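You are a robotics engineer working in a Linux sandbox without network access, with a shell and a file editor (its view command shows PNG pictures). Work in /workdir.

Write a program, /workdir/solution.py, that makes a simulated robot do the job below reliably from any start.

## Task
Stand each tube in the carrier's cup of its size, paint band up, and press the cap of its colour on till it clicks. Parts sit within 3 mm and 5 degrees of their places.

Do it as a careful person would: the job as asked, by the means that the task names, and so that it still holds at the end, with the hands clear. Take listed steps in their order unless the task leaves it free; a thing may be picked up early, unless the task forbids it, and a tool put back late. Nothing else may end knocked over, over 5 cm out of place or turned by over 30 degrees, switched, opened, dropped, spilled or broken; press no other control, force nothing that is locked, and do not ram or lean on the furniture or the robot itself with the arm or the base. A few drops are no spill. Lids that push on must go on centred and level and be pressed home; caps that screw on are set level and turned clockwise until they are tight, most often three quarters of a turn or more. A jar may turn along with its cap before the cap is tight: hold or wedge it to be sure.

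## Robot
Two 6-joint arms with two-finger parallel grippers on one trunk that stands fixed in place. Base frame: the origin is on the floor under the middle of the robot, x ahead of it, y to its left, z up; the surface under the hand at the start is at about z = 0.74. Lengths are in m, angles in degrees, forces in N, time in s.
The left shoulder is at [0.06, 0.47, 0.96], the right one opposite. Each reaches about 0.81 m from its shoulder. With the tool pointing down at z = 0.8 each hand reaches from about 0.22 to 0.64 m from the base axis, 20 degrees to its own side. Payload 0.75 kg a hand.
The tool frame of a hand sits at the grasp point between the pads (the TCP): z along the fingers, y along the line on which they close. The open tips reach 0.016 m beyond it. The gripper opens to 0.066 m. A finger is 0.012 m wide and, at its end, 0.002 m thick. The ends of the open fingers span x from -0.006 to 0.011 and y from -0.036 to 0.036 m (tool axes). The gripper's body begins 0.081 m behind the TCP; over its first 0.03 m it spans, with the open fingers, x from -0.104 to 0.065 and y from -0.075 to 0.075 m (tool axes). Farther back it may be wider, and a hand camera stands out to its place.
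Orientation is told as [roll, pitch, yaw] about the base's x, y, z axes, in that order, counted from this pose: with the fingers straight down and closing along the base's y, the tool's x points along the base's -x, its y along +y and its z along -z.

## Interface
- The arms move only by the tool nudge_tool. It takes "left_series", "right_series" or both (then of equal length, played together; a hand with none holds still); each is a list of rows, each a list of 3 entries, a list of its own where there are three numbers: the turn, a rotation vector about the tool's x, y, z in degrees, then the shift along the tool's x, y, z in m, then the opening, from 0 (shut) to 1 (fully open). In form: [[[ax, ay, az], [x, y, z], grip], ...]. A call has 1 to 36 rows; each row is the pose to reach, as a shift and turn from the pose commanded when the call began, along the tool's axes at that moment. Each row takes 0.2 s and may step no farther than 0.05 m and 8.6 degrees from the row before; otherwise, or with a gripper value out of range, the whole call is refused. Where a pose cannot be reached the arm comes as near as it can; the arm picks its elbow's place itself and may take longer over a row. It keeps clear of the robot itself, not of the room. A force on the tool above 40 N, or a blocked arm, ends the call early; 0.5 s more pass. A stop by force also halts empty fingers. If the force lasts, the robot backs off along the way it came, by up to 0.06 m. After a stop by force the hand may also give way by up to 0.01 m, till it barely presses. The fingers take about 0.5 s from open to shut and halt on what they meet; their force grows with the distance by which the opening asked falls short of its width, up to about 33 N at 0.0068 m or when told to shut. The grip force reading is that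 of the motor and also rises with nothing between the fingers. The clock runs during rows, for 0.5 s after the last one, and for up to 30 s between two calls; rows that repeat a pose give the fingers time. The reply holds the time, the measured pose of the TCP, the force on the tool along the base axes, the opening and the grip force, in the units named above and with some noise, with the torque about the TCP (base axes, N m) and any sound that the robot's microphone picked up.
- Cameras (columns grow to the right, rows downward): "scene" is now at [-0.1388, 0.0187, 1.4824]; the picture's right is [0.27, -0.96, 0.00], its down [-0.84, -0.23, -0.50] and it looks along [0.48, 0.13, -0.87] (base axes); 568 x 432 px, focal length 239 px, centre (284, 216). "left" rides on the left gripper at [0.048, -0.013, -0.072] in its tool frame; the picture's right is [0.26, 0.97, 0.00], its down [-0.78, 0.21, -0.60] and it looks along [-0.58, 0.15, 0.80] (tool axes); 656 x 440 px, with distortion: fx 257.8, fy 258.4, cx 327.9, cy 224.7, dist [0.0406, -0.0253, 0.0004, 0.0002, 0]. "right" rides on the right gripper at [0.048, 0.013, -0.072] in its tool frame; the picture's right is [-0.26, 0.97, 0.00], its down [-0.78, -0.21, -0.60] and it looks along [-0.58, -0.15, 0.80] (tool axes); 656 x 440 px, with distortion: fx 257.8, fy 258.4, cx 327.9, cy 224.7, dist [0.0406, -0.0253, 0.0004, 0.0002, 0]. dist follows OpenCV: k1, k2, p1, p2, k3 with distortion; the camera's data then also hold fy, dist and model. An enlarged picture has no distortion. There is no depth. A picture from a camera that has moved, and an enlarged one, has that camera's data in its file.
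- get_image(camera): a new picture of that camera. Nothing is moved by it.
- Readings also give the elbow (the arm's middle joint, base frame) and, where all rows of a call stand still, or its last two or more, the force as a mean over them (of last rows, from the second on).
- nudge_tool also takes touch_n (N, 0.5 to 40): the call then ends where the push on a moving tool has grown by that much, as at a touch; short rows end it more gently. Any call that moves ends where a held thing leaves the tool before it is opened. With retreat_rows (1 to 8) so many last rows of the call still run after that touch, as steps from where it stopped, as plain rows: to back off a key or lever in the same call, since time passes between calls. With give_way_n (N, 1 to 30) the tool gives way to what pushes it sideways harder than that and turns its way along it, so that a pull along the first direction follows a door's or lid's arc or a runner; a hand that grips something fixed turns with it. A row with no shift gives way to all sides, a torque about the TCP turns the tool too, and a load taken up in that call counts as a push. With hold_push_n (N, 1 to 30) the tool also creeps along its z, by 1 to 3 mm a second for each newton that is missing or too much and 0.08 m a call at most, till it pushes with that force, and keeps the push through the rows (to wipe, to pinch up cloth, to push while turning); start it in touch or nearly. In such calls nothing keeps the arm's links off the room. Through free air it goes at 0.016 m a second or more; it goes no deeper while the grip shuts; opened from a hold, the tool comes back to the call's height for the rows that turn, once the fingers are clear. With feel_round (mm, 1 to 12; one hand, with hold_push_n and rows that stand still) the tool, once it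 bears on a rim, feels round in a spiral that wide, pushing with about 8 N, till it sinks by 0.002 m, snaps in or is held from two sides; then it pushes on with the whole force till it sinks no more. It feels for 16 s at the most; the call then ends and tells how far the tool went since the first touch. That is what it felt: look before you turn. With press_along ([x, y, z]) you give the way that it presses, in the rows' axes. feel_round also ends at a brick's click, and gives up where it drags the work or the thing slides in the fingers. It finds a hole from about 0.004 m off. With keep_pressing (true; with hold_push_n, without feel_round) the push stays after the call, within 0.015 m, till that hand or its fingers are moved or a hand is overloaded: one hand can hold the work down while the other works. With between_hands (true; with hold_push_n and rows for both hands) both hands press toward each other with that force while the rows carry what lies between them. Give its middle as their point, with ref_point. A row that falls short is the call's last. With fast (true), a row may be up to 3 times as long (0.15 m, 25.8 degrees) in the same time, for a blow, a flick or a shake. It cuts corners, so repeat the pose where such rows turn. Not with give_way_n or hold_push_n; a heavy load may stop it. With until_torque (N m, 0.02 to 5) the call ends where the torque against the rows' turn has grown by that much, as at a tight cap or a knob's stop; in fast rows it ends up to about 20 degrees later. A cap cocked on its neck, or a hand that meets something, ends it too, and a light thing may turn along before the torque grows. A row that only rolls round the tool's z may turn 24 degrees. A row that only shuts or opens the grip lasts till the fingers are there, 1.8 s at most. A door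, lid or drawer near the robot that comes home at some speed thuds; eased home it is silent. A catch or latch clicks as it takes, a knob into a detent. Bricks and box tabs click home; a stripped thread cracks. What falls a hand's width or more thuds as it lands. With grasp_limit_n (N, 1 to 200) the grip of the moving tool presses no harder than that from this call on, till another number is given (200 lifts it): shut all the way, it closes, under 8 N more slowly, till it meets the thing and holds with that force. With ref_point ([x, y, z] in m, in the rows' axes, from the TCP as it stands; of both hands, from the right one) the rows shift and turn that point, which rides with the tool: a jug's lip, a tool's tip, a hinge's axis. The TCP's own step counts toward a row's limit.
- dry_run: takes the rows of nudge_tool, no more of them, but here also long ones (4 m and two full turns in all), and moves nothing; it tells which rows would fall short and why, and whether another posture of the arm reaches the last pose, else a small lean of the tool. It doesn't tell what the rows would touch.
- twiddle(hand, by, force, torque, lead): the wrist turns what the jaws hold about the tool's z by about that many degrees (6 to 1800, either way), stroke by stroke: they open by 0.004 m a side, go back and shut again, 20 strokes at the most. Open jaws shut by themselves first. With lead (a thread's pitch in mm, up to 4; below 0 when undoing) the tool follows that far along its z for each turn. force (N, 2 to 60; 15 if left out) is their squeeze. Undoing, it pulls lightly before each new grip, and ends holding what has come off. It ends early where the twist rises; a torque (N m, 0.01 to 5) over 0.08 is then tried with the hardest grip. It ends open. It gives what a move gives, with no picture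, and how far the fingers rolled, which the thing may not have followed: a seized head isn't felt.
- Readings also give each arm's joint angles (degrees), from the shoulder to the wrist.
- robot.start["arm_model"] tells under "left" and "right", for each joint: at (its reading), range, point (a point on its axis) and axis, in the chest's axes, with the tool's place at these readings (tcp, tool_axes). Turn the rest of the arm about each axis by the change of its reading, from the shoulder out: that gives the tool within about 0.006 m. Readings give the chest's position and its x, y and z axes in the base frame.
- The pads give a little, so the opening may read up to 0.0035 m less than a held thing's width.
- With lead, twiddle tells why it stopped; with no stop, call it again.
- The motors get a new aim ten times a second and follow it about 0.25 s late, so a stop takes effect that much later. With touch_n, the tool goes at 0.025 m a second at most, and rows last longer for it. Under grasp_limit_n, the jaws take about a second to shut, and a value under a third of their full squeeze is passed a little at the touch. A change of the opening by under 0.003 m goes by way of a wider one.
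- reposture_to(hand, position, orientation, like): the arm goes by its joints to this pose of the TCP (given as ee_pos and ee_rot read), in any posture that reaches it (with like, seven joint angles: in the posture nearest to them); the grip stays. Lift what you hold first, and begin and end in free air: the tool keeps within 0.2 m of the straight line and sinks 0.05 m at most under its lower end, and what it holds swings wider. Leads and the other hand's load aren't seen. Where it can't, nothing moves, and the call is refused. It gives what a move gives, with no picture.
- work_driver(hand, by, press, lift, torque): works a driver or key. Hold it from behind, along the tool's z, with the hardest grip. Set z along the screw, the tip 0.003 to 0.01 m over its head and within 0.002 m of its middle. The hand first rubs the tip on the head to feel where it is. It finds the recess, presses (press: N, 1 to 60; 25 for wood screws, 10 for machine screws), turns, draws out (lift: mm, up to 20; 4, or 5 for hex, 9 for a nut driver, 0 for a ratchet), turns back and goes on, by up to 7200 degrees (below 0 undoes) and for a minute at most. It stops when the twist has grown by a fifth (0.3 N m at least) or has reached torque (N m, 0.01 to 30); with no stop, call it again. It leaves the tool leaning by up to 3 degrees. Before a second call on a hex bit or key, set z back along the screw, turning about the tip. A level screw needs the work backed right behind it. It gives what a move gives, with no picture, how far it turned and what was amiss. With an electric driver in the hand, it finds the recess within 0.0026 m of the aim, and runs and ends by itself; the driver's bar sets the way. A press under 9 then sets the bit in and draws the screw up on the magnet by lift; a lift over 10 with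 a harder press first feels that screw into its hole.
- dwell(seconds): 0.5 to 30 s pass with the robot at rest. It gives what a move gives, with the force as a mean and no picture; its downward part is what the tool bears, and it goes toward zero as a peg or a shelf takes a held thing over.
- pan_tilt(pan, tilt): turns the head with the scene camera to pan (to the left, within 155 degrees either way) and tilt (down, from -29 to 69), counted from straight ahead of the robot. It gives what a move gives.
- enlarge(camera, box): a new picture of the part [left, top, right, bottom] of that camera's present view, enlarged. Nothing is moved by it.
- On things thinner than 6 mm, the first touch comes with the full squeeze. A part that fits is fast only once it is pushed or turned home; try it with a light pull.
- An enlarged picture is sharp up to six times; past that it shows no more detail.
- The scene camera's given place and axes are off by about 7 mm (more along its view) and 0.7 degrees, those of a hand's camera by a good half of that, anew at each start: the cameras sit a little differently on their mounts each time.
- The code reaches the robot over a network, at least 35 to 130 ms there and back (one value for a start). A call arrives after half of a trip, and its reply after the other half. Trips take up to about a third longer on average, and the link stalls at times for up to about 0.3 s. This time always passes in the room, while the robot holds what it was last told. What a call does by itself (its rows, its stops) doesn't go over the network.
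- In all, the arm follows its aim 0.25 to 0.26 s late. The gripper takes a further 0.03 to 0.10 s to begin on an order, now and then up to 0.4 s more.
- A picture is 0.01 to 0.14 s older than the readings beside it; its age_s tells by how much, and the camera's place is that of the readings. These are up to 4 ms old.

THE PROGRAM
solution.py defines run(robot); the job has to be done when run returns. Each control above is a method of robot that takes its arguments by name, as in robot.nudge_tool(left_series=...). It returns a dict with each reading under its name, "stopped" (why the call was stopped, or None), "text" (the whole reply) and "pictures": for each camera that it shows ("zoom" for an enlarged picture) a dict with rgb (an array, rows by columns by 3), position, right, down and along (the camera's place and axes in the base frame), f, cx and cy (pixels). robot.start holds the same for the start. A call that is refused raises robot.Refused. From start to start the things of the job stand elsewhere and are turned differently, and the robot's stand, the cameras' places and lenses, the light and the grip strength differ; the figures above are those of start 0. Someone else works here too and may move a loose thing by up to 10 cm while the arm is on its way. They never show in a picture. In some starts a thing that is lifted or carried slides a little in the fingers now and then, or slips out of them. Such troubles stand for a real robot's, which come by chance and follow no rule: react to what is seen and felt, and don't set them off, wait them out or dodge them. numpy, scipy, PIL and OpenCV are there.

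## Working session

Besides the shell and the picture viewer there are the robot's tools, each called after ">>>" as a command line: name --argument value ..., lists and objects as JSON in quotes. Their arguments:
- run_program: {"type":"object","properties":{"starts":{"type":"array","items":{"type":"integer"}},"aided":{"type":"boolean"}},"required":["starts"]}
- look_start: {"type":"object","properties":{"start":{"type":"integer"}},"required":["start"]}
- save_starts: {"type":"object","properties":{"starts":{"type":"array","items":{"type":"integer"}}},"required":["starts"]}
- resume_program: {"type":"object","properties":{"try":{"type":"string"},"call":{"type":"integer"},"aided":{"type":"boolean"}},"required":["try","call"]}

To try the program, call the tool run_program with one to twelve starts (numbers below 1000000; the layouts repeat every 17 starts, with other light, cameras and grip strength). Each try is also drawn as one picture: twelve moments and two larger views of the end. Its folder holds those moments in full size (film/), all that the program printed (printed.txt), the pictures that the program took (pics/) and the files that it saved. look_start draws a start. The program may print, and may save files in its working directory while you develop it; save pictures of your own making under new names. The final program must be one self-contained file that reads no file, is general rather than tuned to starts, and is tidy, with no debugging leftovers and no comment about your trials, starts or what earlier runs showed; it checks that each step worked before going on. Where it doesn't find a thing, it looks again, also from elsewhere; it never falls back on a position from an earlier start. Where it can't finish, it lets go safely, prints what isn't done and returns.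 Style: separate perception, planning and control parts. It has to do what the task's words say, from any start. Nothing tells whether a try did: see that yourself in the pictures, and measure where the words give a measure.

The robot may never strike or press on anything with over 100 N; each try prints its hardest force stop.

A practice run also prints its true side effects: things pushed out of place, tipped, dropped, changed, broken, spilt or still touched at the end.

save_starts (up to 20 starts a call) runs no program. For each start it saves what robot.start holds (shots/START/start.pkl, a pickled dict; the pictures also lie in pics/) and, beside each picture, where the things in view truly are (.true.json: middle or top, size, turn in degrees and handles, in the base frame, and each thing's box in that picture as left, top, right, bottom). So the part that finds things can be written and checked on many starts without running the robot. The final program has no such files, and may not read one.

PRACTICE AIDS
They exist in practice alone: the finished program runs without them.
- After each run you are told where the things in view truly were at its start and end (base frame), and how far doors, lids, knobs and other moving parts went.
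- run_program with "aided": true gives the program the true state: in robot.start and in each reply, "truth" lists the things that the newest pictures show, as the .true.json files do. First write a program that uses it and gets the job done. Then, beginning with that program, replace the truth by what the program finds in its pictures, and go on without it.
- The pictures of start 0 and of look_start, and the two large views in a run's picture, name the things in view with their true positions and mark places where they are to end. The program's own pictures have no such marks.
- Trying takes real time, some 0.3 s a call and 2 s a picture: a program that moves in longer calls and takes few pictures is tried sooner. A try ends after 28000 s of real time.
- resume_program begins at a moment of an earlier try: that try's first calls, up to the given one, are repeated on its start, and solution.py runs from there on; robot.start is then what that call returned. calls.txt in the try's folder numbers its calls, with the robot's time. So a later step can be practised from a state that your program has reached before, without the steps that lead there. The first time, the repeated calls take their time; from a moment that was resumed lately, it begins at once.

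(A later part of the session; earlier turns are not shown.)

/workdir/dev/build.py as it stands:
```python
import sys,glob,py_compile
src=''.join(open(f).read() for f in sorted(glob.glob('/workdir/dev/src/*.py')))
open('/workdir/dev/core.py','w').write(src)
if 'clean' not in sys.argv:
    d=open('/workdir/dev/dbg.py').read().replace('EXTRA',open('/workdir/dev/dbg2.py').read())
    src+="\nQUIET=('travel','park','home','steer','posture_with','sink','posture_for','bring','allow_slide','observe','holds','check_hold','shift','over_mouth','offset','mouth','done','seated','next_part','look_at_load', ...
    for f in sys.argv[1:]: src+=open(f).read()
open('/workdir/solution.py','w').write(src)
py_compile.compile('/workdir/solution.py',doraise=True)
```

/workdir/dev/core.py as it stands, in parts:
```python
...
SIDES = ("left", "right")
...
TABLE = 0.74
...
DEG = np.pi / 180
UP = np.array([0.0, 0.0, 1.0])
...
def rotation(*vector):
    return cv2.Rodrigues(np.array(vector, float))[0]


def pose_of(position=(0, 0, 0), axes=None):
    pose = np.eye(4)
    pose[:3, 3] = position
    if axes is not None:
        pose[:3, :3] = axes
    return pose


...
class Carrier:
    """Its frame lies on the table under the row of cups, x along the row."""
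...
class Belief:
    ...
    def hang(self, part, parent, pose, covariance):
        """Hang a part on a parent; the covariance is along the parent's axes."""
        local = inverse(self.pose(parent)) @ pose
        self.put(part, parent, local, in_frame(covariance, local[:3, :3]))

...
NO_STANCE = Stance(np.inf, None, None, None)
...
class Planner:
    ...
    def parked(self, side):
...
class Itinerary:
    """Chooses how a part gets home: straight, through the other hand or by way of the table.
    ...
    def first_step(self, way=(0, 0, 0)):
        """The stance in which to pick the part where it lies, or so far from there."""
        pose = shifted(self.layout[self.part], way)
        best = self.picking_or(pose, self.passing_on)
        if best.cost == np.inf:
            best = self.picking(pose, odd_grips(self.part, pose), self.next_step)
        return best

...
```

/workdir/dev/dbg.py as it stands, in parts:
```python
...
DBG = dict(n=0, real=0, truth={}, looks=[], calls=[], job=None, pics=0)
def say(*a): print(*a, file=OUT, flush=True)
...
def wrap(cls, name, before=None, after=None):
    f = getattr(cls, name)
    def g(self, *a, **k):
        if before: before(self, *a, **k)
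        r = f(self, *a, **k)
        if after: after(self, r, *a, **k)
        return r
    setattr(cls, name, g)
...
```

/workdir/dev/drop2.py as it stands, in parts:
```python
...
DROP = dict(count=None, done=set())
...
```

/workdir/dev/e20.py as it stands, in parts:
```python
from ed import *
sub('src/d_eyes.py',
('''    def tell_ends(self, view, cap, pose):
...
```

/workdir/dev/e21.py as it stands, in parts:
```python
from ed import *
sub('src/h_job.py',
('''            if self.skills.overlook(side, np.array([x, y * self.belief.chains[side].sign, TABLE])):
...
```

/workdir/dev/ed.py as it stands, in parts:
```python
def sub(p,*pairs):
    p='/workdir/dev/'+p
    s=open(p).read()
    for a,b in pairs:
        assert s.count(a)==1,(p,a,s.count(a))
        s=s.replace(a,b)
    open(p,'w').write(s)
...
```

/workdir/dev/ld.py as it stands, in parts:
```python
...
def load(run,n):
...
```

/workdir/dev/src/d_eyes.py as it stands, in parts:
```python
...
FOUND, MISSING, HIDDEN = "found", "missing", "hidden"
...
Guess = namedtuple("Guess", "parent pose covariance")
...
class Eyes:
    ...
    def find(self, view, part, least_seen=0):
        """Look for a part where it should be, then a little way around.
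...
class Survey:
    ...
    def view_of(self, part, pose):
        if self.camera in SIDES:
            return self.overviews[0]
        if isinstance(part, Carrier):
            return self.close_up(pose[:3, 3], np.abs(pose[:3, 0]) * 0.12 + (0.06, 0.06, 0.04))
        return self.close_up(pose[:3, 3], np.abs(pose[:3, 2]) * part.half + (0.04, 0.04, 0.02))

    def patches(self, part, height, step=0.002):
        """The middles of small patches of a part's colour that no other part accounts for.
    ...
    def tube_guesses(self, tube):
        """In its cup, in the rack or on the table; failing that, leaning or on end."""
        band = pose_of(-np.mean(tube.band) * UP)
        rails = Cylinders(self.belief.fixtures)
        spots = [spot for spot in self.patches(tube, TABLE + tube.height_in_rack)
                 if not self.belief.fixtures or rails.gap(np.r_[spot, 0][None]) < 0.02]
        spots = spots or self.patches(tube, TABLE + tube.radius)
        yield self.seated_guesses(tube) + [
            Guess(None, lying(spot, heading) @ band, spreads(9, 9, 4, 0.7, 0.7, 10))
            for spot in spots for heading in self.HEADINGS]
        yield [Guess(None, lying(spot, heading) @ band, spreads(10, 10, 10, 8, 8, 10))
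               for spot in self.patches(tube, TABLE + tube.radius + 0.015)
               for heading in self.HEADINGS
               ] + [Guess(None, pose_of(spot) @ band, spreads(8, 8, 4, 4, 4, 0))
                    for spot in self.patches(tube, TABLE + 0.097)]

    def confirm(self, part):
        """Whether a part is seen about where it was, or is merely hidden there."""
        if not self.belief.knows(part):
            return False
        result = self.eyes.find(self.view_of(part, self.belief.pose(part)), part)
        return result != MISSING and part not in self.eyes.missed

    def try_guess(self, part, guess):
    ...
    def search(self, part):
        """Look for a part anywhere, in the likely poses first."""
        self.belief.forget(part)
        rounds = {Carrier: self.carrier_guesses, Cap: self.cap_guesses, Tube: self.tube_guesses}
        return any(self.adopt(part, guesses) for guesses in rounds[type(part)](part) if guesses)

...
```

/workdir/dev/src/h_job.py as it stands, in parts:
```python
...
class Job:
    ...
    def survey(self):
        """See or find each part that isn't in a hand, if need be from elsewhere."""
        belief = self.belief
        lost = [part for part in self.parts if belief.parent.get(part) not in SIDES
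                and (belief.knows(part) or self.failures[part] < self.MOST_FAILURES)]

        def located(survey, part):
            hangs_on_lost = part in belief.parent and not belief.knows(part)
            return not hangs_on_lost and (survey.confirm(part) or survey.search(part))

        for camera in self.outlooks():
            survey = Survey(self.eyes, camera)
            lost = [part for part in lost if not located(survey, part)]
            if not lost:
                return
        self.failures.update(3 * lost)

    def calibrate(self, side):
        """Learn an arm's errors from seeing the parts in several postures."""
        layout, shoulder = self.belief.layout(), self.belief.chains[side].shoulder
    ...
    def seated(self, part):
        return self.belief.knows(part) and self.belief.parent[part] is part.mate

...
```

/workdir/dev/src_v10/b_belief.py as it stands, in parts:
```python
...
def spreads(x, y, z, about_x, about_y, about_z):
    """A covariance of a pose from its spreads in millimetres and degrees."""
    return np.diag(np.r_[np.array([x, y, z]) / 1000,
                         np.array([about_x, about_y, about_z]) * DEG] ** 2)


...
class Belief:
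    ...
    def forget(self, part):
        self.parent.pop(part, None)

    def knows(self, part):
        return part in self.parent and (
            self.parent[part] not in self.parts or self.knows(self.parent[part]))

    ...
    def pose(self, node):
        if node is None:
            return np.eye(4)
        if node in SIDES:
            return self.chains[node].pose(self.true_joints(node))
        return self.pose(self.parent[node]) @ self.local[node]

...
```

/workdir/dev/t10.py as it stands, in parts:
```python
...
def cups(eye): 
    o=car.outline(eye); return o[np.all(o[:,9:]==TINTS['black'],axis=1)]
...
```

```bash
cd /workdir/dev; cat > e22.py <<'EOF'
from ed import *
sub('src/h_job.py',
('''        """See or find each part that isn't in a hand, if need be from elsewhere."""
''','''        """See or find each part that isn't in a hand, if need be from elsewhere.

        A part that was seen to be home is more likely covered than gone, so it
        is looked for only there, until no view is left.
        """
'''),
('''                and (belief.knows(part) or self.failures[part] < self.MOST_FAILURES)]

        def located(survey, part):
            hangs_on_lost = part in belief.parent and not belief.knows(part)
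            return not hangs_on_lost and (survey.confirm(part) or survey.search(part))
''','''                and (belief.knows(part) or self.failures[part] < self.MOST_FAILURES)]
        home = [part for part in lost[1:] if self.seated(part) and part not in self.eyes.missed]

        def located(survey, part):
            hangs_on_lost = part in belief.parent and not belief.knows(part)
            return survey.confirm(part) or not (hangs_on_lost or part in home) and survey.search(part)
'''),
('''        self.failures.update(3 * lost)
''','''        self.failures.update(3 * lost)
        for part in filter(belief.knows, lost):
            belief.forget(part)
'''))
sub('src/d_eyes.py',
('''        """Whether a part is seen about where it was, or is merely hidden there."""
        if not self.belief.knows(part):
            return False
        result = self.eyes.find(self.view_of(part, self.belief.pose(part)), part)
        return result != MISSING and part not in self.eyes.missed
''','''        """Whether a part is seen about where it was, or is hidden there and wasn't missed."""
        if not self.belief.knows(part):
            return False
        if self.eyes.find(self.view_of(part, self.belief.pose(part)), part) == MISSING:
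            self.eyes.missed.add(part)
        return part not in self.eyes.missed
'''),
('''        """In its cup, in the rack or on the table; failing that, leaning or on end."""
''','''        """In its cup, in the rack or on the table; failing that, leaning, on end or caught."""
'''),
('''                    for spot in self.patches(tube, TABLE + 0.097)]
''','''                    for spot in self.patches(tube, TABLE + 0.097)]
        mouths = [self.belief.pose(tube.mate) @ pose_of((x, 0, Carrier.rim - 0.005))
                  for x in Carrier.cups.values() if self.belief.knows(tube.mate)]
        tilts = [pose_of(axes=rotation(0, lean * DEG, 0)) for lean in (-25, -12, 12, 25)]
        yield [Guess(None, mouth @ tilt @ pose_of(tube.half * UP), spreads(6, 6, 4, 6, 6, 0))
               for mouth in mouths for tilt in tilts]
'''))
EOF
python3 e22.py; python3 build.py clean; sed -n '/^class Belief/,$p' src/b_belief.py; python3 t61.py 048_start200 765 "yellow tube"; ls ../runs/048_start200/st | tail -4
```

```text
class Belief:
    """A Kalman filter over the parts, the cameras' mounts and the arms.

    Parts and cameras hang in a tree, on the table (None), on a hand or on
    another part.  A joint differs from its reading by a fixed offset, by a
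    flex under gravity and by a slack that changes as the arm moves.
    """

    OFFSET = np.array([0.8, 0.6, 0.6, 2.3, 1.6, 2.6]) * DEG
    FLEX = np.array([0.0, 0.1, 0.15, 0.5, 0.5, 0.0]) * DEG
    SLACK = np.array([0.06, 0.08, 0.08, 0.2, 0.2, 0.2]) * DEG
    SLACK_TRAVEL = 40 * DEG
    FIT_ERROR = spreads(0.1, 0.1, 0.1, 0.1, 0.1, 0.1)
    SCALE_ERROR = 0.004

    def __init__(self, chains, parts):
        self.chains = chains
        self.joints = {side: np.zeros(6) for side in SIDES}
        self.openings = {side: FULL_OPENING for side in SIDES}
        self.errors = {side: np.zeros((3, 6)) for side in SIDES}
        self.parent, self.local, self.block, self.mounts = {}, {}, {}, {}
        self.parts, self.fixtures = parts, []
        cameras = [("camera", name) for name in SIDES + ("scene",)]
        size = 0
        for node in list(SIDES) + cameras + parts:
            self.block[node] = slice(size, size + (18 if node in SIDES else 6))
            size = self.block[node].stop
        self.covariance = np.zeros((size, size))
        for side in SIDES:
            self.restart(side, np.diag(np.r_[self.OFFSET, self.FLEX, self.SLACK] ** 2))
            self.put(("camera", side), side, np.eye(4), spreads(3.5, 3.5, 8, 0.4, 0.4, 0.4))
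        self.put(("camera", "scene"), None, np.eye(4), spreads(6, 6, 14, 0.7, 0.7, 0.7))
        self.first_covariance = self.covariance.copy()

    def restart(self, node, covariance):
        block = self.block[node]
        self.covariance[block, :] = self.covariance[:, block] = 0
        self.covariance[block, block] = covariance

    def put(self, node, parent, local, covariance):
        self.parent[node], self.local[node] = parent, local
        self.restart(node, covariance)

    def hang(self, part, parent, pose, covariance):
        """Hang a part on a parent; the covariance is along the parent's axes."""
        local = inverse(self.pose(parent)) @ pose
        self.put(part, parent, local, in_frame(covariance, local[:3, :3]))

    def doubt(self, part, covariance):
        """Widen a part's covariance, along its parent's axes."""
        block = self.block[part]
        self.covariance[block, block] += in_frame(covariance, self.local[part][:3, :3])

    def loosen(self):
        """After a surprise, trust a little less what has been learnt of arms and cameras."""
        self.covariance += 0.05 * self.first_covariance

    def forget(self, part):
        self.parent.pop(part, None)

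    def knows(self, part):
        return part in self.parent and (
            self.parent[part] not in self.parts or self.knows(self.parent[part]))

    def held_by(self, side):
        return next((part for part in self.parts if self.parent.get(part) == side), None)

    def take_reading(self, side, q, opening):
        keep = np.exp(-length(q - self.joints[side]) / self.SLACK_TRAVEL)
        slack = slice(self.block[side].stop - 6, self.block[side].stop)
        self.errors[side][2] *= keep
        self.covariance[slack, :] *= keep
        self.covariance[:, slack] *= keep
        self.covariance[slack, slack] += np.diag((1 - keep ** 2) * self.SLACK ** 2)
        self.joints[side], self.openings[side] = q, opening

    def take_mount(self, camera, told):
        """Follow the place that a camera's latest picture tells for it."""
        node = ("camera", camera)
        if camera in SIDES:
            told = inverse(self.chains[camera].pose(self.joints[camera])) @ told
        before = self.mounts.get(camera, np.eye(4))
        self.local[node] = told @ inverse(before) @ self.local[node]
        self.mounts[camera] = told

    def torques(self, side, q):
        held = self.held_by(side)
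        return self.chains[side].torques(q, held.mass if held else 0)

    def joint_error(self, side, q):
        offset, flex, slack = self.errors[side]
        return offset + flex * self.torques(side, q) + slack

    def true_joints(self, side):
        return self.joints[side] + self.joint_error(side, self.joints[side])

    def pose(self, node):
        if node is None:
            return np.eye(4)
        if node in SIDES:
            return self.chains[node].pose(self.true_joints(node))
        return self.pose(self.parent[node]) @ self.local[node]

    def jacobian(self, node):
        """How the state moves a node, as a twist about the base's origin."""
        if node is None or node in SIDES:
            jacobian = np.zeros((6, len(self.covariance)))
            if node:
                joints = self.chains[node].jacobian(self.true_joints(node))
                flex = joints * self.torques(node, self.joints[node])
                jacobian[:, self.block[node]] = np.hstack([joints, flex, joints])
            return jacobian
        jacobian = self.jacobian(self.parent[node])
        jacobian[:, self.block[node]] = adjoint(self.pose(node))
        return jacobian

    def relative(self, part, viewer):
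        """A part's pose in a viewer's frame, and its Jacobian in its own."""
        pose = self.pose(part)
        jacobian = adjoint(inverse(pose)) @ (self.jacobian(part) - self.jacobian(viewer))
        return inverse(self.pose(viewer)) @ pose, jacobian

    def expect(self, part, viewer):
        pose, jacobian = self.relative(part, viewer)
        return pose, jacobian @ self.covariance @ jacobian.T

    def fuse(self, part, viewer, sighting):
        weights, total = sighting.weights, np.zeros(len(self.covariance))
        depth = weights[:, :3] @ inverse(sighting.pose)[:3, 3] * self.SCALE_ERROR
        noise = np.eye(6) + weights @ self.FIT_ERROR @ weights.T + np.outer(depth, depth)
        for _ in range(3):
            pose, jacobian = self.relative(part, viewer)
            rows = weights @ jacobian
            miss = sighting.residual - weights @ to_twist(inverse(sighting.pose) @ pose)
            spread = rows @ self.covariance
            gain = np.linalg.solve(spread @ rows.T + noise, spread).T
            step = gain @ (miss + rows @ total) - total
            total += step
            for side in SIDES:
                self.errors[side] += step[self.block[side]].reshape(3, 6)
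            for node in self.parent:
                self.local[node] = self.local[node] @ from_twist(step[self.block[node]])
        covariance = self.covariance - gain @ spread
        self.covariance = (covariance + covariance.T) / 2

    def layout(self):
        """The pose of every part whose place is known."""
        return {part: self.pose(part) for part in self.parts if self.knows(part)}

    def arm_balls(self, side):
        return np.vstack(self.chains[side].balls(self.true_joints(side), self.openings[side]))


def solids(layout, extra=()):
    rows = [row for part, pose in layout.items() for row in part.cylinders(pose)]
    return Cylinders(rows + list(extra))


[(776, {'camera': 'scene'}), (777, {'camera': 'scene', 'box': [228, 175, 336, 257]}), (778, {'camera': 'scene', 'box': [279, 158, 476, 308]}), (779, {'camera': 'scene', 'box': [96, 159, 291, 308]}), (780, {'camera': 'scene', 'box': [231, 160, 326, 232]}), (781, {'camera': 'scene', 'box': [239, 145, 334, 217]}), (784, {'camera': 'scene'}), (785, {'camera': 'scene', 'box': [292, 145, 533, 328]}), (786, {'camera': 'scene', 'box': [143, 127, 344, 280]}), (787, {'camera': 'scene', 'box': [274, 163, 369, 235]}), (788, {'camera': 'scene', 'box': [285, 146, 380, 218]}), (789, {'camera': 'scene', 'box': [292, 127, 386, 199]}), (792, {'camera': 'scene'}), (793, {'camera': 'scene', 'box': [226, 175, 433, 333]}), (794, {'camera': 'scene', 'box': [16, 192, 276, 390]}), (795, {'camera': 'scene', 'box': [186, 214, 281, 286]}), (796, {'camera': 'scene', 'box': [196, 203, 290, 275]}), (797, {'camera': 'scene', 'box': [189, 190, 284, 262]}), (798, {'camera': 'scene', 'box': [191, 173, 285, 245]}), (803, {'camera': 'left'}), (806, {'camera': 'left'}), (810, {'camera': 'left'}), (815, {'camera': 'left'}), (818, {'camera':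 'left'}), (822, {'camera': 'left'}), (831, {'camera': 'right'}), (834, {'camera': 'right'}), (838, {'camera': 'right'}), (843, {'camera': 'right'}), (846, {'camera': 'right'}), (850, {'camera': 'right'})]
0689.pkl
0734.pkl
0756.pkl
0765.pkl
```

```bash
cd /workdir/dev; cat > e23.py <<'EOF'
from ed import *
sub('src/h_job.py',
('''        home = [part for part in lost[1:] if self.seated(part) and part not in self.eyes.missed]

        def located(survey, part):
            hangs_on_lost = part in belief.parent and not belief.knows(part)
            return survey.confirm(part) or not (hangs_on_lost or part in home) and survey.search(part)
''','''        home = set(filter(self.seated, self.tubes + self.caps)) - self.eyes.missed

        def located(survey, part):
            hangs_on_lost = part in belief.parent and not belief.knows(part)
            if part in home or hangs_on_lost:
                return survey.confirm(part)
            return survey.confirm(part) or survey.search(part)
'''))
EOF
python3 e23.py; python3 build.py clean; export OMP_NUM_THREADS=1 OPENBLAS_NUM_THREADS=1;  python3 t61.py 048_start200 765 "yellow tube" 778,779,777,780,781 785,786,787,788,789 793,794,795,796,797 803 806 810 831 834
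cat > t63.py <<'EOF'
from ld import *
b,pl,S=load('048_start200',765); tube=pl.tubes['yellow']; C=spreads(1,1,1,1,1,1)
import json
log=pickle.load(open('/workdir/runs/048_start200/log.pkl','rb'))
T=[t for c in log['calls'][-40:] for t in c['r'].get('truth',[]) or [] if t['name'].startswith('yellow')][-1]; print(T)
pose=b.pose(pl.carrier)@pose_of((-0.1055,0,0.04),rotation(0,T['tilt']*DEG,0))@pose_of(0.065*UP); print(pose[:3,3])
b.hang(tube,None,pose,C)
for s in SIDES: b.joints[s]=pl.parked(s)
st=Itinerary(pl,tube).first_step(); print(st)
EOF
python3 t63.py
```

```text
778,779,777,780,781 scene True 3.8s 42 [0.44 0.01 0.84] best 0.8768472906403941 raw 0.8768472906403941
785,786,787,788,789 scene True 4.4s 42 [0.44 0.01 0.84] best 0.8191489361702128 raw 0.8191489361702128
793,794,795,796,797 scene True 4.2s 43 [0.44 0.02 0.84] best 0.711764705882353 raw 0.711764705882353
803 left False 0.5s 17  best 0 raw 0.4110429447852761
806 left False 1.7s 19  best 0.20863309352517986 raw 0.631578947368421
810 left False 0.6s 19  best 0 raw 0
831 right True 2.8s 42 [0.44 0.02 0.84] best 0.8372093023255814 raw 0.8372093023255814
834 right False 0.8s 17  best 0 raw 0.1978021978021978
{'name': 'yellow banded tube', 'centre': [0.439, 0.016, 0.838], 'size': [0.02, 0.02, 0.13], 'yaw': 39.0, 'tilt': 30, 'foot_top_z': [0.775, 0.9]}
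[0.45 0.02 0.84]
Stance(cost=np.float64(1.825303260595487), side='left', grip=array([[-0.31,  0.  , -0.95,  0.01],
       [ 0.  ,  1.  ,  0.  ,  0.  ],
       [ 0.95,  0.  , -0.31,  0.01],
       [ 0.  ,  0.  ,  0.  ,  1.  ]]), q=array([ 1.02,  0.71,  1.39, -0.88,  0.72,  1.45]))
```

```bash
cd /workdir/dev; cat > drop3.py <<'EOF'

# practice only: after some drops, pretend that the tube can't be picked, so that it is pulled
FAR = {}
def _fresh3(self, r, robot): FAR.update(force=None, seen=set())
wrap(Job, '__init__', after=_fresh3)
def _maybe(self, part):
    if part.name in DROP['done'] and part.name not in FAR['seen']:
        FAR['seen'].add(part.name)
        if self.belief.pose(part)[2, 3] < 0.761 and DROP['rnd'].random() < 0.4: FAR['force'] = part; say('   ## FORCE PULL', part.name)
wrap(Job, 'fetch', before=_maybe)
_first = Itinerary.first_step
def _first_step(self, way=(0, 0, 0)):
    return NO_STANCE if FAR.get('force') is self.part and not np.any(way) else _first(self, way)
Itinerary.first_step = _first_step
def _pulled(self, tube, stance, way): FAR['force'] = None; say('   ## PULL', way, DBG['truth'].get(tube.name))
def _pulled2(self, r, tube, stance, way): say('   ## PULLED', DBG['truth'].get(tube.name))
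wrap(Skills, 'pull', before=_pulled, after=_pulled2)
def _no_pull(self, r): 
    if r[1] is None: say('   ## no pull'); FAR['force'] = None
wrap(Itinerary, 'pulling', after=_no_pull)
EOF
python3 build.py drop2.py drop3.py; cp -r src src_v11
```

```text
(no output)
```

>>> run_program --starts '[208,209,210,211,212,213,214,215,216]' --aided true

```text
start 208: the program ran to its end; ended at 934 s after 997 calls; force stops 0; side effects: ship tube red was dropped, not set down; ship tube yellow was dropped, not set down; ship tube green was dropped, not set down; picture: runs/049_start208/film.png
truly, at the start (base frame, m): tube carrier middle [0.634, -0.173, 0.763], turned 30.0 degrees; yellow banded tube middle [0.44, 0.292, 0.766], turned -90.0 degrees; red banded tube middle [0.44, 0.164, 0.77], turned -90.0 degrees; blue banded tube middle [0.44, 0.356, 0.773], turned -90.0 degrees; green banded tube middle [0.44, 0.228, 0.777], turned -90.0 degrees; end cap middle [0.685, -0.387, 0.75], turned -52.0 degrees; end cap middle [0.305, -0.207, 0.75], turned 16.0 degrees; end cap middle [0.503, -0.446, 0.75], turned 113.0 degrees; end cap middle [0.366, -0.061, 0.75], turned -9.0 degrees
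truly, at the end (base frame, m): tube carrier middle [0.634, -0.172, 0.763], turned 30.0 degrees; yellow banded tube middle [0.539, -0.219, 0.813], turned 134.0 degrees; red banded tube middle [0.596, -0.187, 0.813], turned 161.0 degrees; blue banded tube middle [0.656, -0.153, 0.813], turned 73.0 degrees; green banded tube middle [0.722, -0.115, 0.813], turned 7.0 degrees; end cap middle [0.539, -0.219, 0.871], turned -27.0 degrees; end cap middle [0.596, -0.187, 0.871], turned -154.0 degrees; end cap middle [0.656, -0.153, 0.871], turned -96.0 degrees; end cap middle [0.722, -0.115, 0.871], turned -28.0 degrees
Setback: practice drop
Setback: practice drop
Setback: practice drop
Setback: practice drop
All tubes stand and all caps clicked.

start 209: the program ran to its end; ended at 1119 s after 1118 calls; force stops 0; side effects: ship tube yellow was dropped, not set down; ship tube red was dropped, not set down; ship tube blue was dropped, not set down; picture: runs/049_start209/film.png
truly, at the start (base frame, m): tube carrier middle [0.502, 0.022, 0.763], turned -31.0 degrees; yellow banded tube middle [0.34, 0.392, 0.766], turned -90.0 degrees; red banded tube middle [0.34, 0.264, 0.77], turned -90.0 degrees; blue banded tube middle [0.34, 0.456, 0.773], turned -90.0 degrees; green banded tube middle [0.34, 0.328, 0.777], turned -90.0 degrees; end cap middle [0.453, -0.182, 0.75], turned -70.0 degrees; end cap middle [0.279, -0.194, 0.75], turned -157.0 degrees; end cap middle [0.268, -0.126, 0.75], turned 115.0 degrees; end cap middle [0.304, -0.036, 0.75], turned -22.0 degrees; bench bin middle [0.745, 0.51, 0.77], turned -87.0 degrees
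truly, at the end (base frame, m): tube carrier middle [0.503, 0.023, 0.763], turned -31.0 degrees; yellow banded tube middle [0.807, 0.186, 0.75], turned -165.0 degrees; red banded tube middle [0.471, 0.048, 0.813], turned -106.0 degrees; blue banded tube middle [0.531, 0.012, 0.813], turned 126.0 degrees; green banded tube middle [0.595, -0.027, 0.813], turned -179.0 degrees; end cap middle [0.453, -0.182, 0.75], turned -70.0 degrees; end cap middle [0.471, 0.048, 0.871], turned 42.0 degrees; end cap middle [0.531, 0.012, 0.871], turned -177.0 degrees; end cap middle [0.595, -0.027, 0.871], turned -112.0 degrees
Setback: practice drop
Setback: the green tube isn't seen where it was
Setback: the green tube isn't seen where it was
Setback: the green tube isn't seen where it was
Setback: practice drop
Setback: practice drop
Setback: practice drop
Setback: there is no way to take the yellow tube to its place
Setback: there is no way to take the yellow tube to its place
Setback: there is no way to take the yellow tube to its place
Setback: there is no way to take the yellow tube to its place
Setback: there is no way to take the yellow tube to its place
Setback: there is no way to take the yellow tube to its place
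Setback: there is no way to take the yellow tube to its place
Setback: there is no way to take the yellow tube to its place
Setback: there is no way to take the yellow tube to its place
Setback: there is no way to take the yellow tube to its place
Setback: there is no way to take the yellow tube to its place
Not done: yellow tube, yellow cap

start 210: the program ran to its end; ended at 1445 s after 1468 calls; force stops 0; side effects: ship tube yellow was dropped, not set down; ship tube red was dropped, not set down; ship tube green was dropped, not set down; picture: runs/049_start210/film.png
truly, at the start (base frame, m): tube carrier middle [0.414, 0.067, 0.763], turned -35.0 degrees; yellow banded tube middle [0.39, 0.342, 0.766], turned -90.0 degrees; red banded tube middle [0.39, 0.214, 0.77], turned -90.0 degrees; blue banded tube middle [0.39, 0.406, 0.773], turned -90.0 degrees; green banded tube middle [0.39, 0.278, 0.777], turned -90.0 degrees; end cap middle [0.271, -0.179, 0.75], turned 100.0 degrees; end cap middle [0.346, -0.147, 0.75], turned -27.0 degrees; end cap middle [0.428, -0.382, 0.75], turned 158.0 degrees; end cap middle [0.329, -0.306, 0.75], turned -39.0 degrees
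truly, at the end (base frame, m): tube carrier middle [0.414, 0.067, 0.763], turned -35.0 degrees; yellow banded tube middle [0.875, 0.024, 0.75], turned -1.0 degrees; red banded tube middle [0.384, 0.095, 0.813], turned -170.0 degrees; blue banded tube middle [0.442, 0.054, 0.813], turned 109.0 degrees; green banded tube middle [0.503, 0.011, 0.813], turned 167.0 degrees; end cap middle [0.271, -0.179, 0.75], turned 100.0 degrees; end cap middle [0.384, 0.095, 0.871], turned -163.0 degrees; end cap middle [0.442, 0.054, 0.871], turned 52.0 degrees; end cap middle [0.503, 0.011, 0.871], turned -5.0 degrees
Setback: practice drop
Setback: practice drop
Setback: practice drop
Setback: the yellow tube isn't seen where it was
Setback: the yellow tube isn't seen where it was
Setback: practice drop
Setback: the yellow tube isn't seen where it was
Setback: there is no way to take the yellow tube to its place
Setback: there is no way to take the yellow tube to its place
Setback: there is no way to take the yellow tube to its place
Not done: yellow tube, yellow cap

start 211: the program ran to its end; ended at 825 s after 843 calls; force stops 0; side effects: none; picture: runs/049_start211/film.png
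truly, at the start (base frame, m): tube carrier middle [0.496, -0.014, 0.763], turned 178.0 degrees; yellow banded tube middle [0.39, 0.292, 0.766], turned -90.0 degrees; red banded tube middle [0.39, 0.164, 0.77], turned -90.0 degrees; blue banded tube middle [0.39, 0.356, 0.773], turned -90.0 degrees; green banded tube middle [0.39, 0.228, 0.777], turned -90.0 degrees; end cap middle [0.509, -0.112, 0.75], turned -153.0 degrees; end cap middle [0.463, -0.196, 0.75], turned 102.0 degrees; end cap middle [0.458, -0.294, 0.75], turned 28.0 degrees; end cap middle [0.571, -0.218, 0.75], turned -45.0 degrees
truly, at the end (base frame, m): tube carrier middle [0.496, -0.014, 0.763], turned 178.0 degrees; yellow banded tube middle [0.6, -0.023, 0.813], turned -169.0 degrees; red banded tube middle [0.535, -0.021, 0.813], turned 41.0 degrees; blue banded tube middle [0.466, -0.019, 0.813], turned -137.0 degrees; green banded tube middle [0.391, -0.017, 0.813], turned -167.0 degrees; end cap middle [0.6, -0.023, 0.871], turned -113.0 degrees; end cap middle [0.535, -0.021, 0.871], turned -159.0 degrees; end cap middle [0.466, -0.019, 0.871], turned -154.0 degrees; end cap middle [0.391, -0.017, 0.871], turned 3.0 degrees
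Setback: practice drop
Setback: practice drop
Setback: practice drop
Setback: practice drop
All tubes stand and all caps clicked.

start 212: the program ran to its end; ended at 937 s after 987 calls; force stops 0; side effects: none; picture: runs/049_start212/film.png
truly, at the start (base frame, m): tube carrier middle [0.566, 0.005, 0.763], turned 157.0 degrees; yellow banded tube middle [0.39, 0.342, 0.766], turned -90.0 degrees; red banded tube middle [0.39, 0.214, 0.77], turned -90.0 degrees; blue banded tube middle [0.39, 0.406, 0.773], turned -90.0 degrees; green banded tube middle [0.39, 0.278, 0.777], turned -90.0 degrees; end cap middle [0.494, -0.139, 0.75], turned -143.0 degrees; end cap middle [0.271, -0.12, 0.75], turned -142.0 degrees; end cap middle [0.371, -0.087, 0.75], turned 62.0 degrees; end cap middle [0.313, 0.025, 0.75], turned 60.0 degrees
truly, at the end (base frame, m): tube carrier middle [0.567, 0.005, 0.763], turned 157.0 degrees; yellow banded tube middle [0.66, -0.043, 0.813], turned -39.0 degrees; red banded tube middle [0.601, -0.017, 0.813], turned 173.0 degrees; blue banded tube middle [0.536, 0.011, 0.813], turned 71.0 degrees; green banded tube middle [0.467, 0.041, 0.813], turned -136.0 degrees; end cap middle [0.66, -0.043, 0.871], turned -57.0 degrees; end cap middle [0.601, -0.017, 0.871], turned 126.0 degrees; end cap middle [0.536, 0.011, 0.871], turned 78.0 degrees; end cap middle [0.467, 0.041, 0.871], turned -14.0 degrees
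Setback: practice drop
Setback: the yellow tube isn't seen where it was
Setback: the yellow tube isn't seen where it was
Setback: practice drop
Setback: practice drop
Setback: practice drop
All tubes stand and all caps clicked.

start 213: the program ran to its end; ended at 1114 s after 1049 calls; force stops 0; side effects: none; picture: runs/049_start213/film.png
truly, at the start (base frame, m): tube carrier middle [0.51, -0.03, 0.763], turned -111.0 degrees; yellow banded tube middle [0.39, 0.342, 0.766], turned -90.0 degrees; red banded tube middle [0.39, 0.214, 0.77], turned -90.0 degrees; blue banded tube middle [0.39, 0.406, 0.773], turned -90.0 degrees; green banded tube middle [0.39, 0.278, 0.777], turned -90.0 degrees; end cap middle [0.646, -0.181, 0.75], turned 48.0 degrees; end cap middle [0.314, -0.206, 0.75], turned -135.0 degrees; end cap middle [0.45, -0.289, 0.75], turned -3.0 degrees; end cap middle [0.309, -0.029, 0.75], turned -15.0 degrees
truly, at the end (base frame, m): tube carrier middle [0.51, -0.03, 0.763], turned -111.0 degrees; yellow banded tube middle [0.865, 0.204, 0.75], turned -172.0 degrees; red banded tube middle [0.529, 0.005, 0.813], turned 69.0 degrees; blue banded tube middle [0.505, -0.061, 0.813], turned -105.0 degrees; green banded tube middle [0.478, -0.13, 0.813], turned -163.0 degrees; end cap middle [0.646, -0.181, 0.75], turned 48.0 degrees; end cap middle [0.529, 0.005, 0.871], turned 15.0 degrees; end cap middle [0.505, -0.061, 0.871], turned 164.0 degrees; end cap middle [0.478, -0.13, 0.871], turned 55.0 degrees
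Setback: practice drop
Setback: practice drop
Setback: practice drop
Setback: practice drop
Setback: there is no way to take the yellow tube to its place
Not done: yellow tube, yellow cap

start 214: the program ran to its end; ended at 893 s after 929 calls; force stops 0; side effects: none; picture: runs/049_start214/film.png
truly, at the start (base frame, m): tube carrier middle [0.593, 0.089, 0.763], turned -123.0 degrees; yellow banded tube middle [0.39, 0.392, 0.766], turned -90.0 degrees; red banded tube middle [0.39, 0.264, 0.77], turned -90.0 degrees; blue banded tube middle [0.39, 0.456, 0.773], turned -90.0 degrees; green banded tube middle [0.39, 0.328, 0.777], turned -90.0 degrees; end cap middle [0.537, -0.099, 0.75], turned 8.0 degrees; end cap middle [0.594, -0.121, 0.75], turned 144.0 degrees; end cap middle [0.302, -0.261, 0.75], turned -74.0 degrees; end cap middle [0.424, -0.139, 0.75], turned -101.0 degrees
truly, at the end (base frame, m): tube carrier middle [0.594, 0.089, 0.763], turned -123.0 degrees; yellow banded tube middle [0.655, 0.175, 0.813], turned 81.0 degrees; red banded tube middle [0.62, 0.12, 0.813], turned -145.0 degrees; blue banded tube middle [0.582, 0.061, 0.813], turned 71.0 degrees; green banded tube middle [0.542, -0.003, 0.813], turned -117.0 degrees; end cap middle [0.655, 0.175, 0.871], turned -6.0 degrees; end cap middle [0.62, 0.12, 0.871], turned 112.0 degrees; end cap middle [0.582, 0.061, 0.871], turned 75.0 degrees; end cap middle [0.542, -0.003, 0.871], turned 167.0 degrees
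Setback: practice drop
Setback: the yellow tube isn't seen where it was
Setback: practice drop
Setback: practice drop
Setback: practice drop
All tubes stand and all caps clicked.

start 215: the program ran to its end; ended at 980 s after 1042 calls; force stops 0; side effects: none; picture: runs/049_start215/film.png
truly, at the start (base frame, m): tube carrier middle [0.643, -0.16, 0.763], turned -179.0 degrees; yellow banded tube middle [0.44, 0.392, 0.766], turned -90.0 degrees; red banded tube middle [0.44, 0.264, 0.77], turned -90.0 degrees; blue banded tube middle [0.44, 0.456, 0.773], turned -90.0 degrees; green banded tube middle [0.44, 0.328, 0.777], turned -90.0 degrees; end cap middle [0.484, -0.032, 0.75], turned -176.0 degrees; end cap middle [0.479, -0.32, 0.75], turned -9.0 degrees; end cap middle [0.321, -0.076, 0.75], turned -63.0 degrees; end cap middle [0.301, -0.254, 0.75], turned 77.0 degrees
truly, at the end (base frame, m): tube carrier middle [0.643, -0.16, 0.763], turned -179.0 degrees; yellow banded tube middle [0.748, -0.165, 0.813], turned -42.0 degrees; red banded tube middle [0.683, -0.166, 0.813], turned 158.0 degrees; blue banded tube middle [0.613, -0.166, 0.813], turned 105.0 degrees; green banded tube middle [0.538, -0.167, 0.813], turned 46.0 degrees; end cap middle [0.748, -0.165, 0.871], turned -175.0 degrees; end cap middle [0.683, -0.166, 0.871], turned -9.0 degrees; end cap middle [0.613, -0.166, 0.871], turned 27.0 degrees; end cap middle [0.538, -0.167, 0.871], turned -83.0 degrees
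Setback: practice drop
Setback: practice drop
Setback: practice drop
Setback: practice drop
All tubes stand and all caps clicked.

start 216: the program ran to its end; ended at 997 s after 1017 calls; force stops 0; side effects: none; picture: runs/049_start216/film.png
truly, at the start (base frame, m): tube carrier middle [0.432, 0.05, 0.763], turned 92.0 degrees; yellow banded tube middle [0.34, 0.392, 0.766], turned -90.0 degrees; red banded tube middle [0.34, 0.264, 0.77], turned -90.0 degrees; blue banded tube middle [0.34, 0.456, 0.773], turned -90.0 degrees; green banded tube middle [0.34, 0.328, 0.777], turned -90.0 degrees; end cap middle [0.281, 0.072, 0.75], turned -172.0 degrees; end cap middle [0.283, -0.292, 0.75], turned -112.0 degrees; end cap middle [0.275, -0.197, 0.75], turned 80.0 degrees; end cap middle [0.347, -0.355, 0.75], turned 116.0 degrees
truly, at the end (base frame, m): tube carrier middle [0.433, 0.05, 0.763], turned 92.0 degrees; yellow banded tube middle [0.431, -0.056, 0.813], turned 27.0 degrees; red banded tube middle [0.428, 0.009, 0.813], turned 138.0 degrees; blue banded tube middle [0.425, 0.079, 0.813], turned -84.0 degrees; green banded tube middle [0.422, 0.154, 0.813], turned -135.0 degrees; end cap middle [0.431, -0.056, 0.871], turned 131.0 degrees; end cap middle [0.428, 0.009, 0.871], turned 75.0 degrees; end cap middle [0.425, 0.079, 0.871], turned -49.0 degrees; end cap middle [0.422, 0.154, 0.871], turned 168.0 degrees
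Setback: practice drop
Setback: the red tube isn't seen where it was
Setback: the left arm was stopped: stopped (left hand): the held thing left the tool; the commanded pose is now the measured one
Setback: practice drop
Setback: the yellow tube isn't seen where it was
Setback: the left arm was stopped: stopped (left hand): the held thing left the tool; the commanded pose is now the measured one
Setback: practice drop
Setback: practice drop
All tubes stand and all caps clicked.
```

```bash
cd /workdir/dev; for s in 208 209 210 211 212 213 214 215 216; do echo == $s; grep -n "DROP\|note \|search .*True\|PULL\|no pull\|MOVED" ../runs/049_start$s/out.txt | sed -n '11,200p' | grep -v "practice drop" | cut -c1-210 | sed 's/.name.: .[a-z]* banded tube., //; s/.size.: [^]]*], //' | uniq -f5 | head -24; done
```

```text
== 208
115:   search green tube True [514.06 -27.11 753.06] err [ 5.06  3.89 -4.94] tilt 90/90.0
122:   ## FORCE PULL green tube
131:   ## PULL [-0.08 -0.07 -0.  ] {'centre': [0.509, -0.031, 0.758], 'yaw': 130.0, 'tilt': 90, 'foot_top_z': [0.733, 0.782]}
144:   ## PULLED {'centre': [0.434, -0.096, 0.758], 'yaw': 131.0, 'tilt': 90, 'foot_top_z': [0.733, 0.782]}
298:   ## DROP 432 blue tube [ 670. -159.  885.]
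303:   ## MOVED 437 blue tube [0.683, -0.276, 0.755] -> [0.635, -0.333, 0.755] 49.0 90
308:   search blue tube True [ 642.17 -333.76  751.28] err [ 8.17  0.24 -3.72] tilt 90/90.3
463:   ## DROP 667 red tube [ 599. -187.  958.]
471:   search red tube True [ 598.63 -184.6   812.1 ] err [ 2.63  2.4  -0.9 ] tilt 0/1.4
566:   ## DROP 814 yellow tube [ 459.  -54. 1021.]
574:   search yellow tube True [ 404.6  -129.25  749.4 ] err [ 1.6   0.75 -0.6 ] tilt 90/89.7
== 209
106:   search green tube True [400.36 222.71 755.35] err [ 4.36  1.71 -2.65] tilt 90/90.1
125:174 [207s cpu 38] note green tube the green tube isn't seen where it was
251:   ## DROP 401 blue tube [633. 269. 928.]
260:   search blue tube True [729.71 273.52 751.14] err [11.71  2.52 -3.86] tilt 90/90.1
268:   ## FORCE PULL blue tube
273:   ## PULL [-0.1 -0.   0. ] {'centre': [0.718, 0.271, 0.755], 'yaw': -89.0, 'tilt': 90, 'foot_top_z': [0.735, 0.775]}
285:   ## PULLED {'centre': [0.618, 0.277, 0.755], 'yaw': -88.0, 'tilt': 90, 'foot_top_z': [0.734, 0.776]}
436:   ## DROP 652 red tube [537. 104. 942.]
445:   search red tube True [526.37 108.49 808.6 ] err [ 0.37 -1.51  3.6 ] tilt 0/0.2
587:   ## DROP 845 yellow tube [455. 208. 878.]
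594:   search yellow tube True [811.05 184.   751.63] err [ 4.05 -2.    1.63] tilt 90/90.2
609:   ## no pull
610:871 [1150s cpu 149] note yellow tube there is no way to take the yellow tube to its place
630:   ## no pull
631:887 [1164s cpu 152] note yellow tube there is no way to take the yellow tube to its place
650:   ## no pull
651:903 [1177s cpu 154] note yellow tube there is no way to take the yellow tube to its place
670:   ## no pull
671:919 [1191s cpu 155] note yellow tube there is no way to take the yellow tube to its place
690:   ## no pull
691:935 [1204s cpu 157] note yellow tube there is no way to take the yellow tube to its place
788:   ## no pull
789:1032 [1304s cpu 163] note yellow tube there is no way to take the yellow tube to its place
810:   ## no pull
== 210
117:   search blue tube True [648.15 259.29 753.91] err [10.15 -5.71 -1.09] tilt 90/89.7
125:   ## FORCE PULL blue tube
131:   ## PULL [-0.07  0.01 -0.  ] {'centre': [0.638, 0.265, 0.755], 'yaw': -94.0, 'tilt': 90, 'foot_top_z': [0.734, 0.776]}
143:   ## PULLED {'centre': [0.569, 0.269, 0.755], 'yaw': -93.0, 'tilt': 90, 'foot_top_z': [0.734, 0.776]}
287:   ## DROP 370 red tube [383.  12. 954.]
345:   ## DROP 503 yellow tube [427. 216. 929.]
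383:   search yellow tube True [776.07 536.74 760.76] err [-98.93 512.74  10.76] tilt 90/62.0
385:   search red tube True [469.58  14.58 755.85] err [ 8.58  4.58 -4.15] tilt 90/89.1
395:604 [727s cpu 140] note yellow tube the yellow tube isn't seen where it was
412:   search yellow tube True [745.12 399.99 767.22] err [-129.88  375.99   17.22] tilt 90/73.9
422:667 [809s cpu 162] note yellow tube the yellow tube isn't seen where it was
478:   ## DROP 795 green tube [509.   6. 958.]
489:   search green tube True [508.28   5.45 812.54] err [ 5.28 -5.55 -0.46] tilt 0/0.8
520:   search yellow tube True [790.82 535.3  762.34] err [-84.18 511.3   12.34] tilt 90/72.2
730:1186 [1417s cpu 279] note yellow tube the yellow tube isn't seen where it was
751:   search yellow tube True [757.29 482.76 750.93] err [-117.71  458.76    0.93] tilt 90/79.3
760:   ## no pull
761:1247 [1487s cpu 304] note yellow tube there is no way to take the yellow tube to its place
785:   search yellow tube True [758.72 483.1  750.88] err [-116.28  459.1     0.88] tilt 90/75.2
794:   ## no pull
795:1307 [1564s cpu 329] note yellow tube there is no way to take the yellow tube to its place
819:   search yellow tube True [758.58 480.15 749.03] err [-116.42  456.15   -0.97] tilt 90/90.0
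828:   ## no pull
829:1367 [1645s cpu 350] note yellow tube there is no way to take the yellow tube to its place
== 211
116:   search yellow tube True [605.85  94.11 748.25] err [ 8.85 -2.89 -1.75] tilt 90/90.0
126:   ## FORCE PULL yellow tube
134:   ## PULL [ 0.05  0.08 -0.  ] {'centre': [0.597, 0.097, 0.75], 'yaw': 147.0, 'tilt': 90, 'foot_top_z': [0.739, 0.761]}
147:   ## PULLED {'centre': [0.651, 0.18, 0.75], 'yaw': 146.0, 'tilt': 90, 'foot_top_z': [0.74, 0.76]}
321:   ## DROP 373 red tube [ 603.   24. 1013.]
330:   search red tube True [464.23 148.45 762.5 ] err [-2.77 -3.55  9.5 ] tilt 90/89.1
494:   ## DROP 613 blue tube [471. -21. 930.]
503:   search blue tube True [470.91 -20.59 812.02] err [ 4.91 -1.59 -0.98] tilt 0/1.0
589:   ## DROP 746 green tube [397. -17. 930.]
599:   search green tube True [395.76 -18.12 812.27] err [ 4.76 -2.12 -0.73] tilt 0/0.9
== 212
160:212 [249s cpu 33] note yellow tube the yellow tube isn't seen where it was
244:   ## DROP 309 red tube [610. 186. 894.]
253:   search red tube True [656.45 186.25 751.29] err [ 0.45  0.25 -1.71] tilt 90/89.6
400:   ## DROP 542 blue tube [599. 346. 891.]
410:   search blue tube True [669.05 366.42 752.83] err [ 3.05  1.42 -2.17] tilt 90/89.6
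561:   ## DROP 774 green tube [464.  41. 905.]
571:   search green tube True [463.29  40.74 812.19] err [-4.71 -0.26 -0.81] tilt 0/0.8
== 213
154:   ## DROP 255 red tube [509.  26. 915.]
163:   search red tube True [485.78   5.32 758.28] err [ 7.78 -0.68 -1.72] tilt 83/88.5
338:   ## DROP 551 blue tube [511. -61. 959.]
347:   search blue tube True [510.41 -61.35 811.66] err [ 6.41 -1.35 -1.34] tilt 0/1.4
454:   ## DROP 747 green tube [ 482. -132.  958.]
466:   search green tube True [ 493.19 -111.99  839.11] err [ 4.19 -2.99 -0.89] tilt 25/25.6
487:   search yellow tube True [784.76 541.97 749.51] err [-80.24 337.97  -0.49] tilt 90/89.6
611:   ## no pull
612:959 [1280s cpu 245] note yellow tube there is no way to take the yellow tube to its place
== 214
101:   search yellow tube True [442.83 206.98 747.62] err [ 0.83 -4.02 -2.38] tilt 90/89.9
118:   search yellow tube True [440.35 207.44 745.26] err [-1.65 -3.56 -4.74] tilt 90/87.9
120:158 [190s cpu 35] note yellow tube the yellow tube isn't seen where it was
283:   ## DROP 374 blue tube [493. 423. 874.]
293:   search blue tube True [555.06 453.14 753.28] err [ 6.06 -0.86 -1.72] tilt 90/90.1
301:   ## FORCE PULL blue tube
308:   ## PULL [ 0.1  -0.02 -0.  ] {'centre': [0.549, 0.454, 0.755], 'yaw': -99.0, 'tilt': 90, 'foot_top_z': [0.739, 0.771]}
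320:   ## PULLED {'centre': [0.647, 0.437, 0.755], 'yaw': -99.0, 'tilt': 90, 'foot_top_z': [0.737, 0.773]}
497:   ## DROP 654 red tube [620. 116. 958.]
505:   search red tube True [620.28 115.13 812.35] err [-0.72 -4.87 -0.65] tilt 0/1.2
612:   ## DROP 827 green tube [540.  -7. 959.]
622:   search green tube True [540.71  -6.94 812.25] err [-1.29 -4.94 -0.75] tilt 0/1.2
== 215
106:   search yellow tube True [ 749.14 -171.99  811.99] err [ 1.14 -6.99 -1.01] tilt 0/1.4
206:   ## DROP 342 red tube [ 684. -173.  932.]
214:   search red tube True [ 683.27 -172.35  812.2 ] err [ 0.27 -6.35 -0.8 ] tilt 0/1.1
321:   ## DROP 508 blue tube [ 620. -179.  886.]
349:   search blue tube True [ 564.59 -146.72  771.15] err [  9.59 -16.72  -8.85] tilt 115/115.5
523:   ## DROP 834 green tube [ 503. -135.  927.]
534:   search green tube True [ 423.91 -120.32  752.72] err [ 3.91 -6.32 -5.28] tilt 90/90.8
541:   ## FORCE PULL green tube
547:   ## PULL [-0.1   0.01 -0.  ] {'centre': [0.42, -0.114, 0.758], 'yaw': -94.0, 'tilt': 90, 'foot_top_z': [0.735, 0.78]}
560:   ## PULLED {'centre': [0.32, -0.109, 0.758], 'yaw': -93.0, 'tilt': 90, 'foot_top_z': [0.736, 0.779]}
== 216
146:186 [240s cpu 46] note red tube the red tube isn't seen where it was
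166:209 [328s cpu 71] note red tube the left arm was stopped: stopped (left hand): the held thing left the tool; the commanded pose is now the measured one
173:   search red tube True [581.24 113.06 753.14] err [ 0.24 -4.94  0.14] tilt 90/89.8
197:   ## DROP 254 yellow tube [425. -64. 883.]
233:293 [460s cpu 97] note yellow tube the yellow tube isn't seen where it was
363:452 [668s cpu 126] note blue tube the left arm was stopped: stopped (left hand): the held thing left the tool; the commanded pose is now the measured one
377:   search blue tube True [422.54 376.68 766.54] err [ 3.54 -3.32 -1.46] tilt 102/100.8
389:   ## DROP 491 blue tube [422. 376. 797.]
405:   search blue tube True [423.1  381.05 762.87] err [ 3.1   1.05 -4.13] tilt 101/101.1
559:   ## DROP 728 green tube [423. 151. 906.]
569:   search green tube True [421.73 150.16 812.69] err [-0.27 -3.84 -0.31] tilt 0/0.9
```

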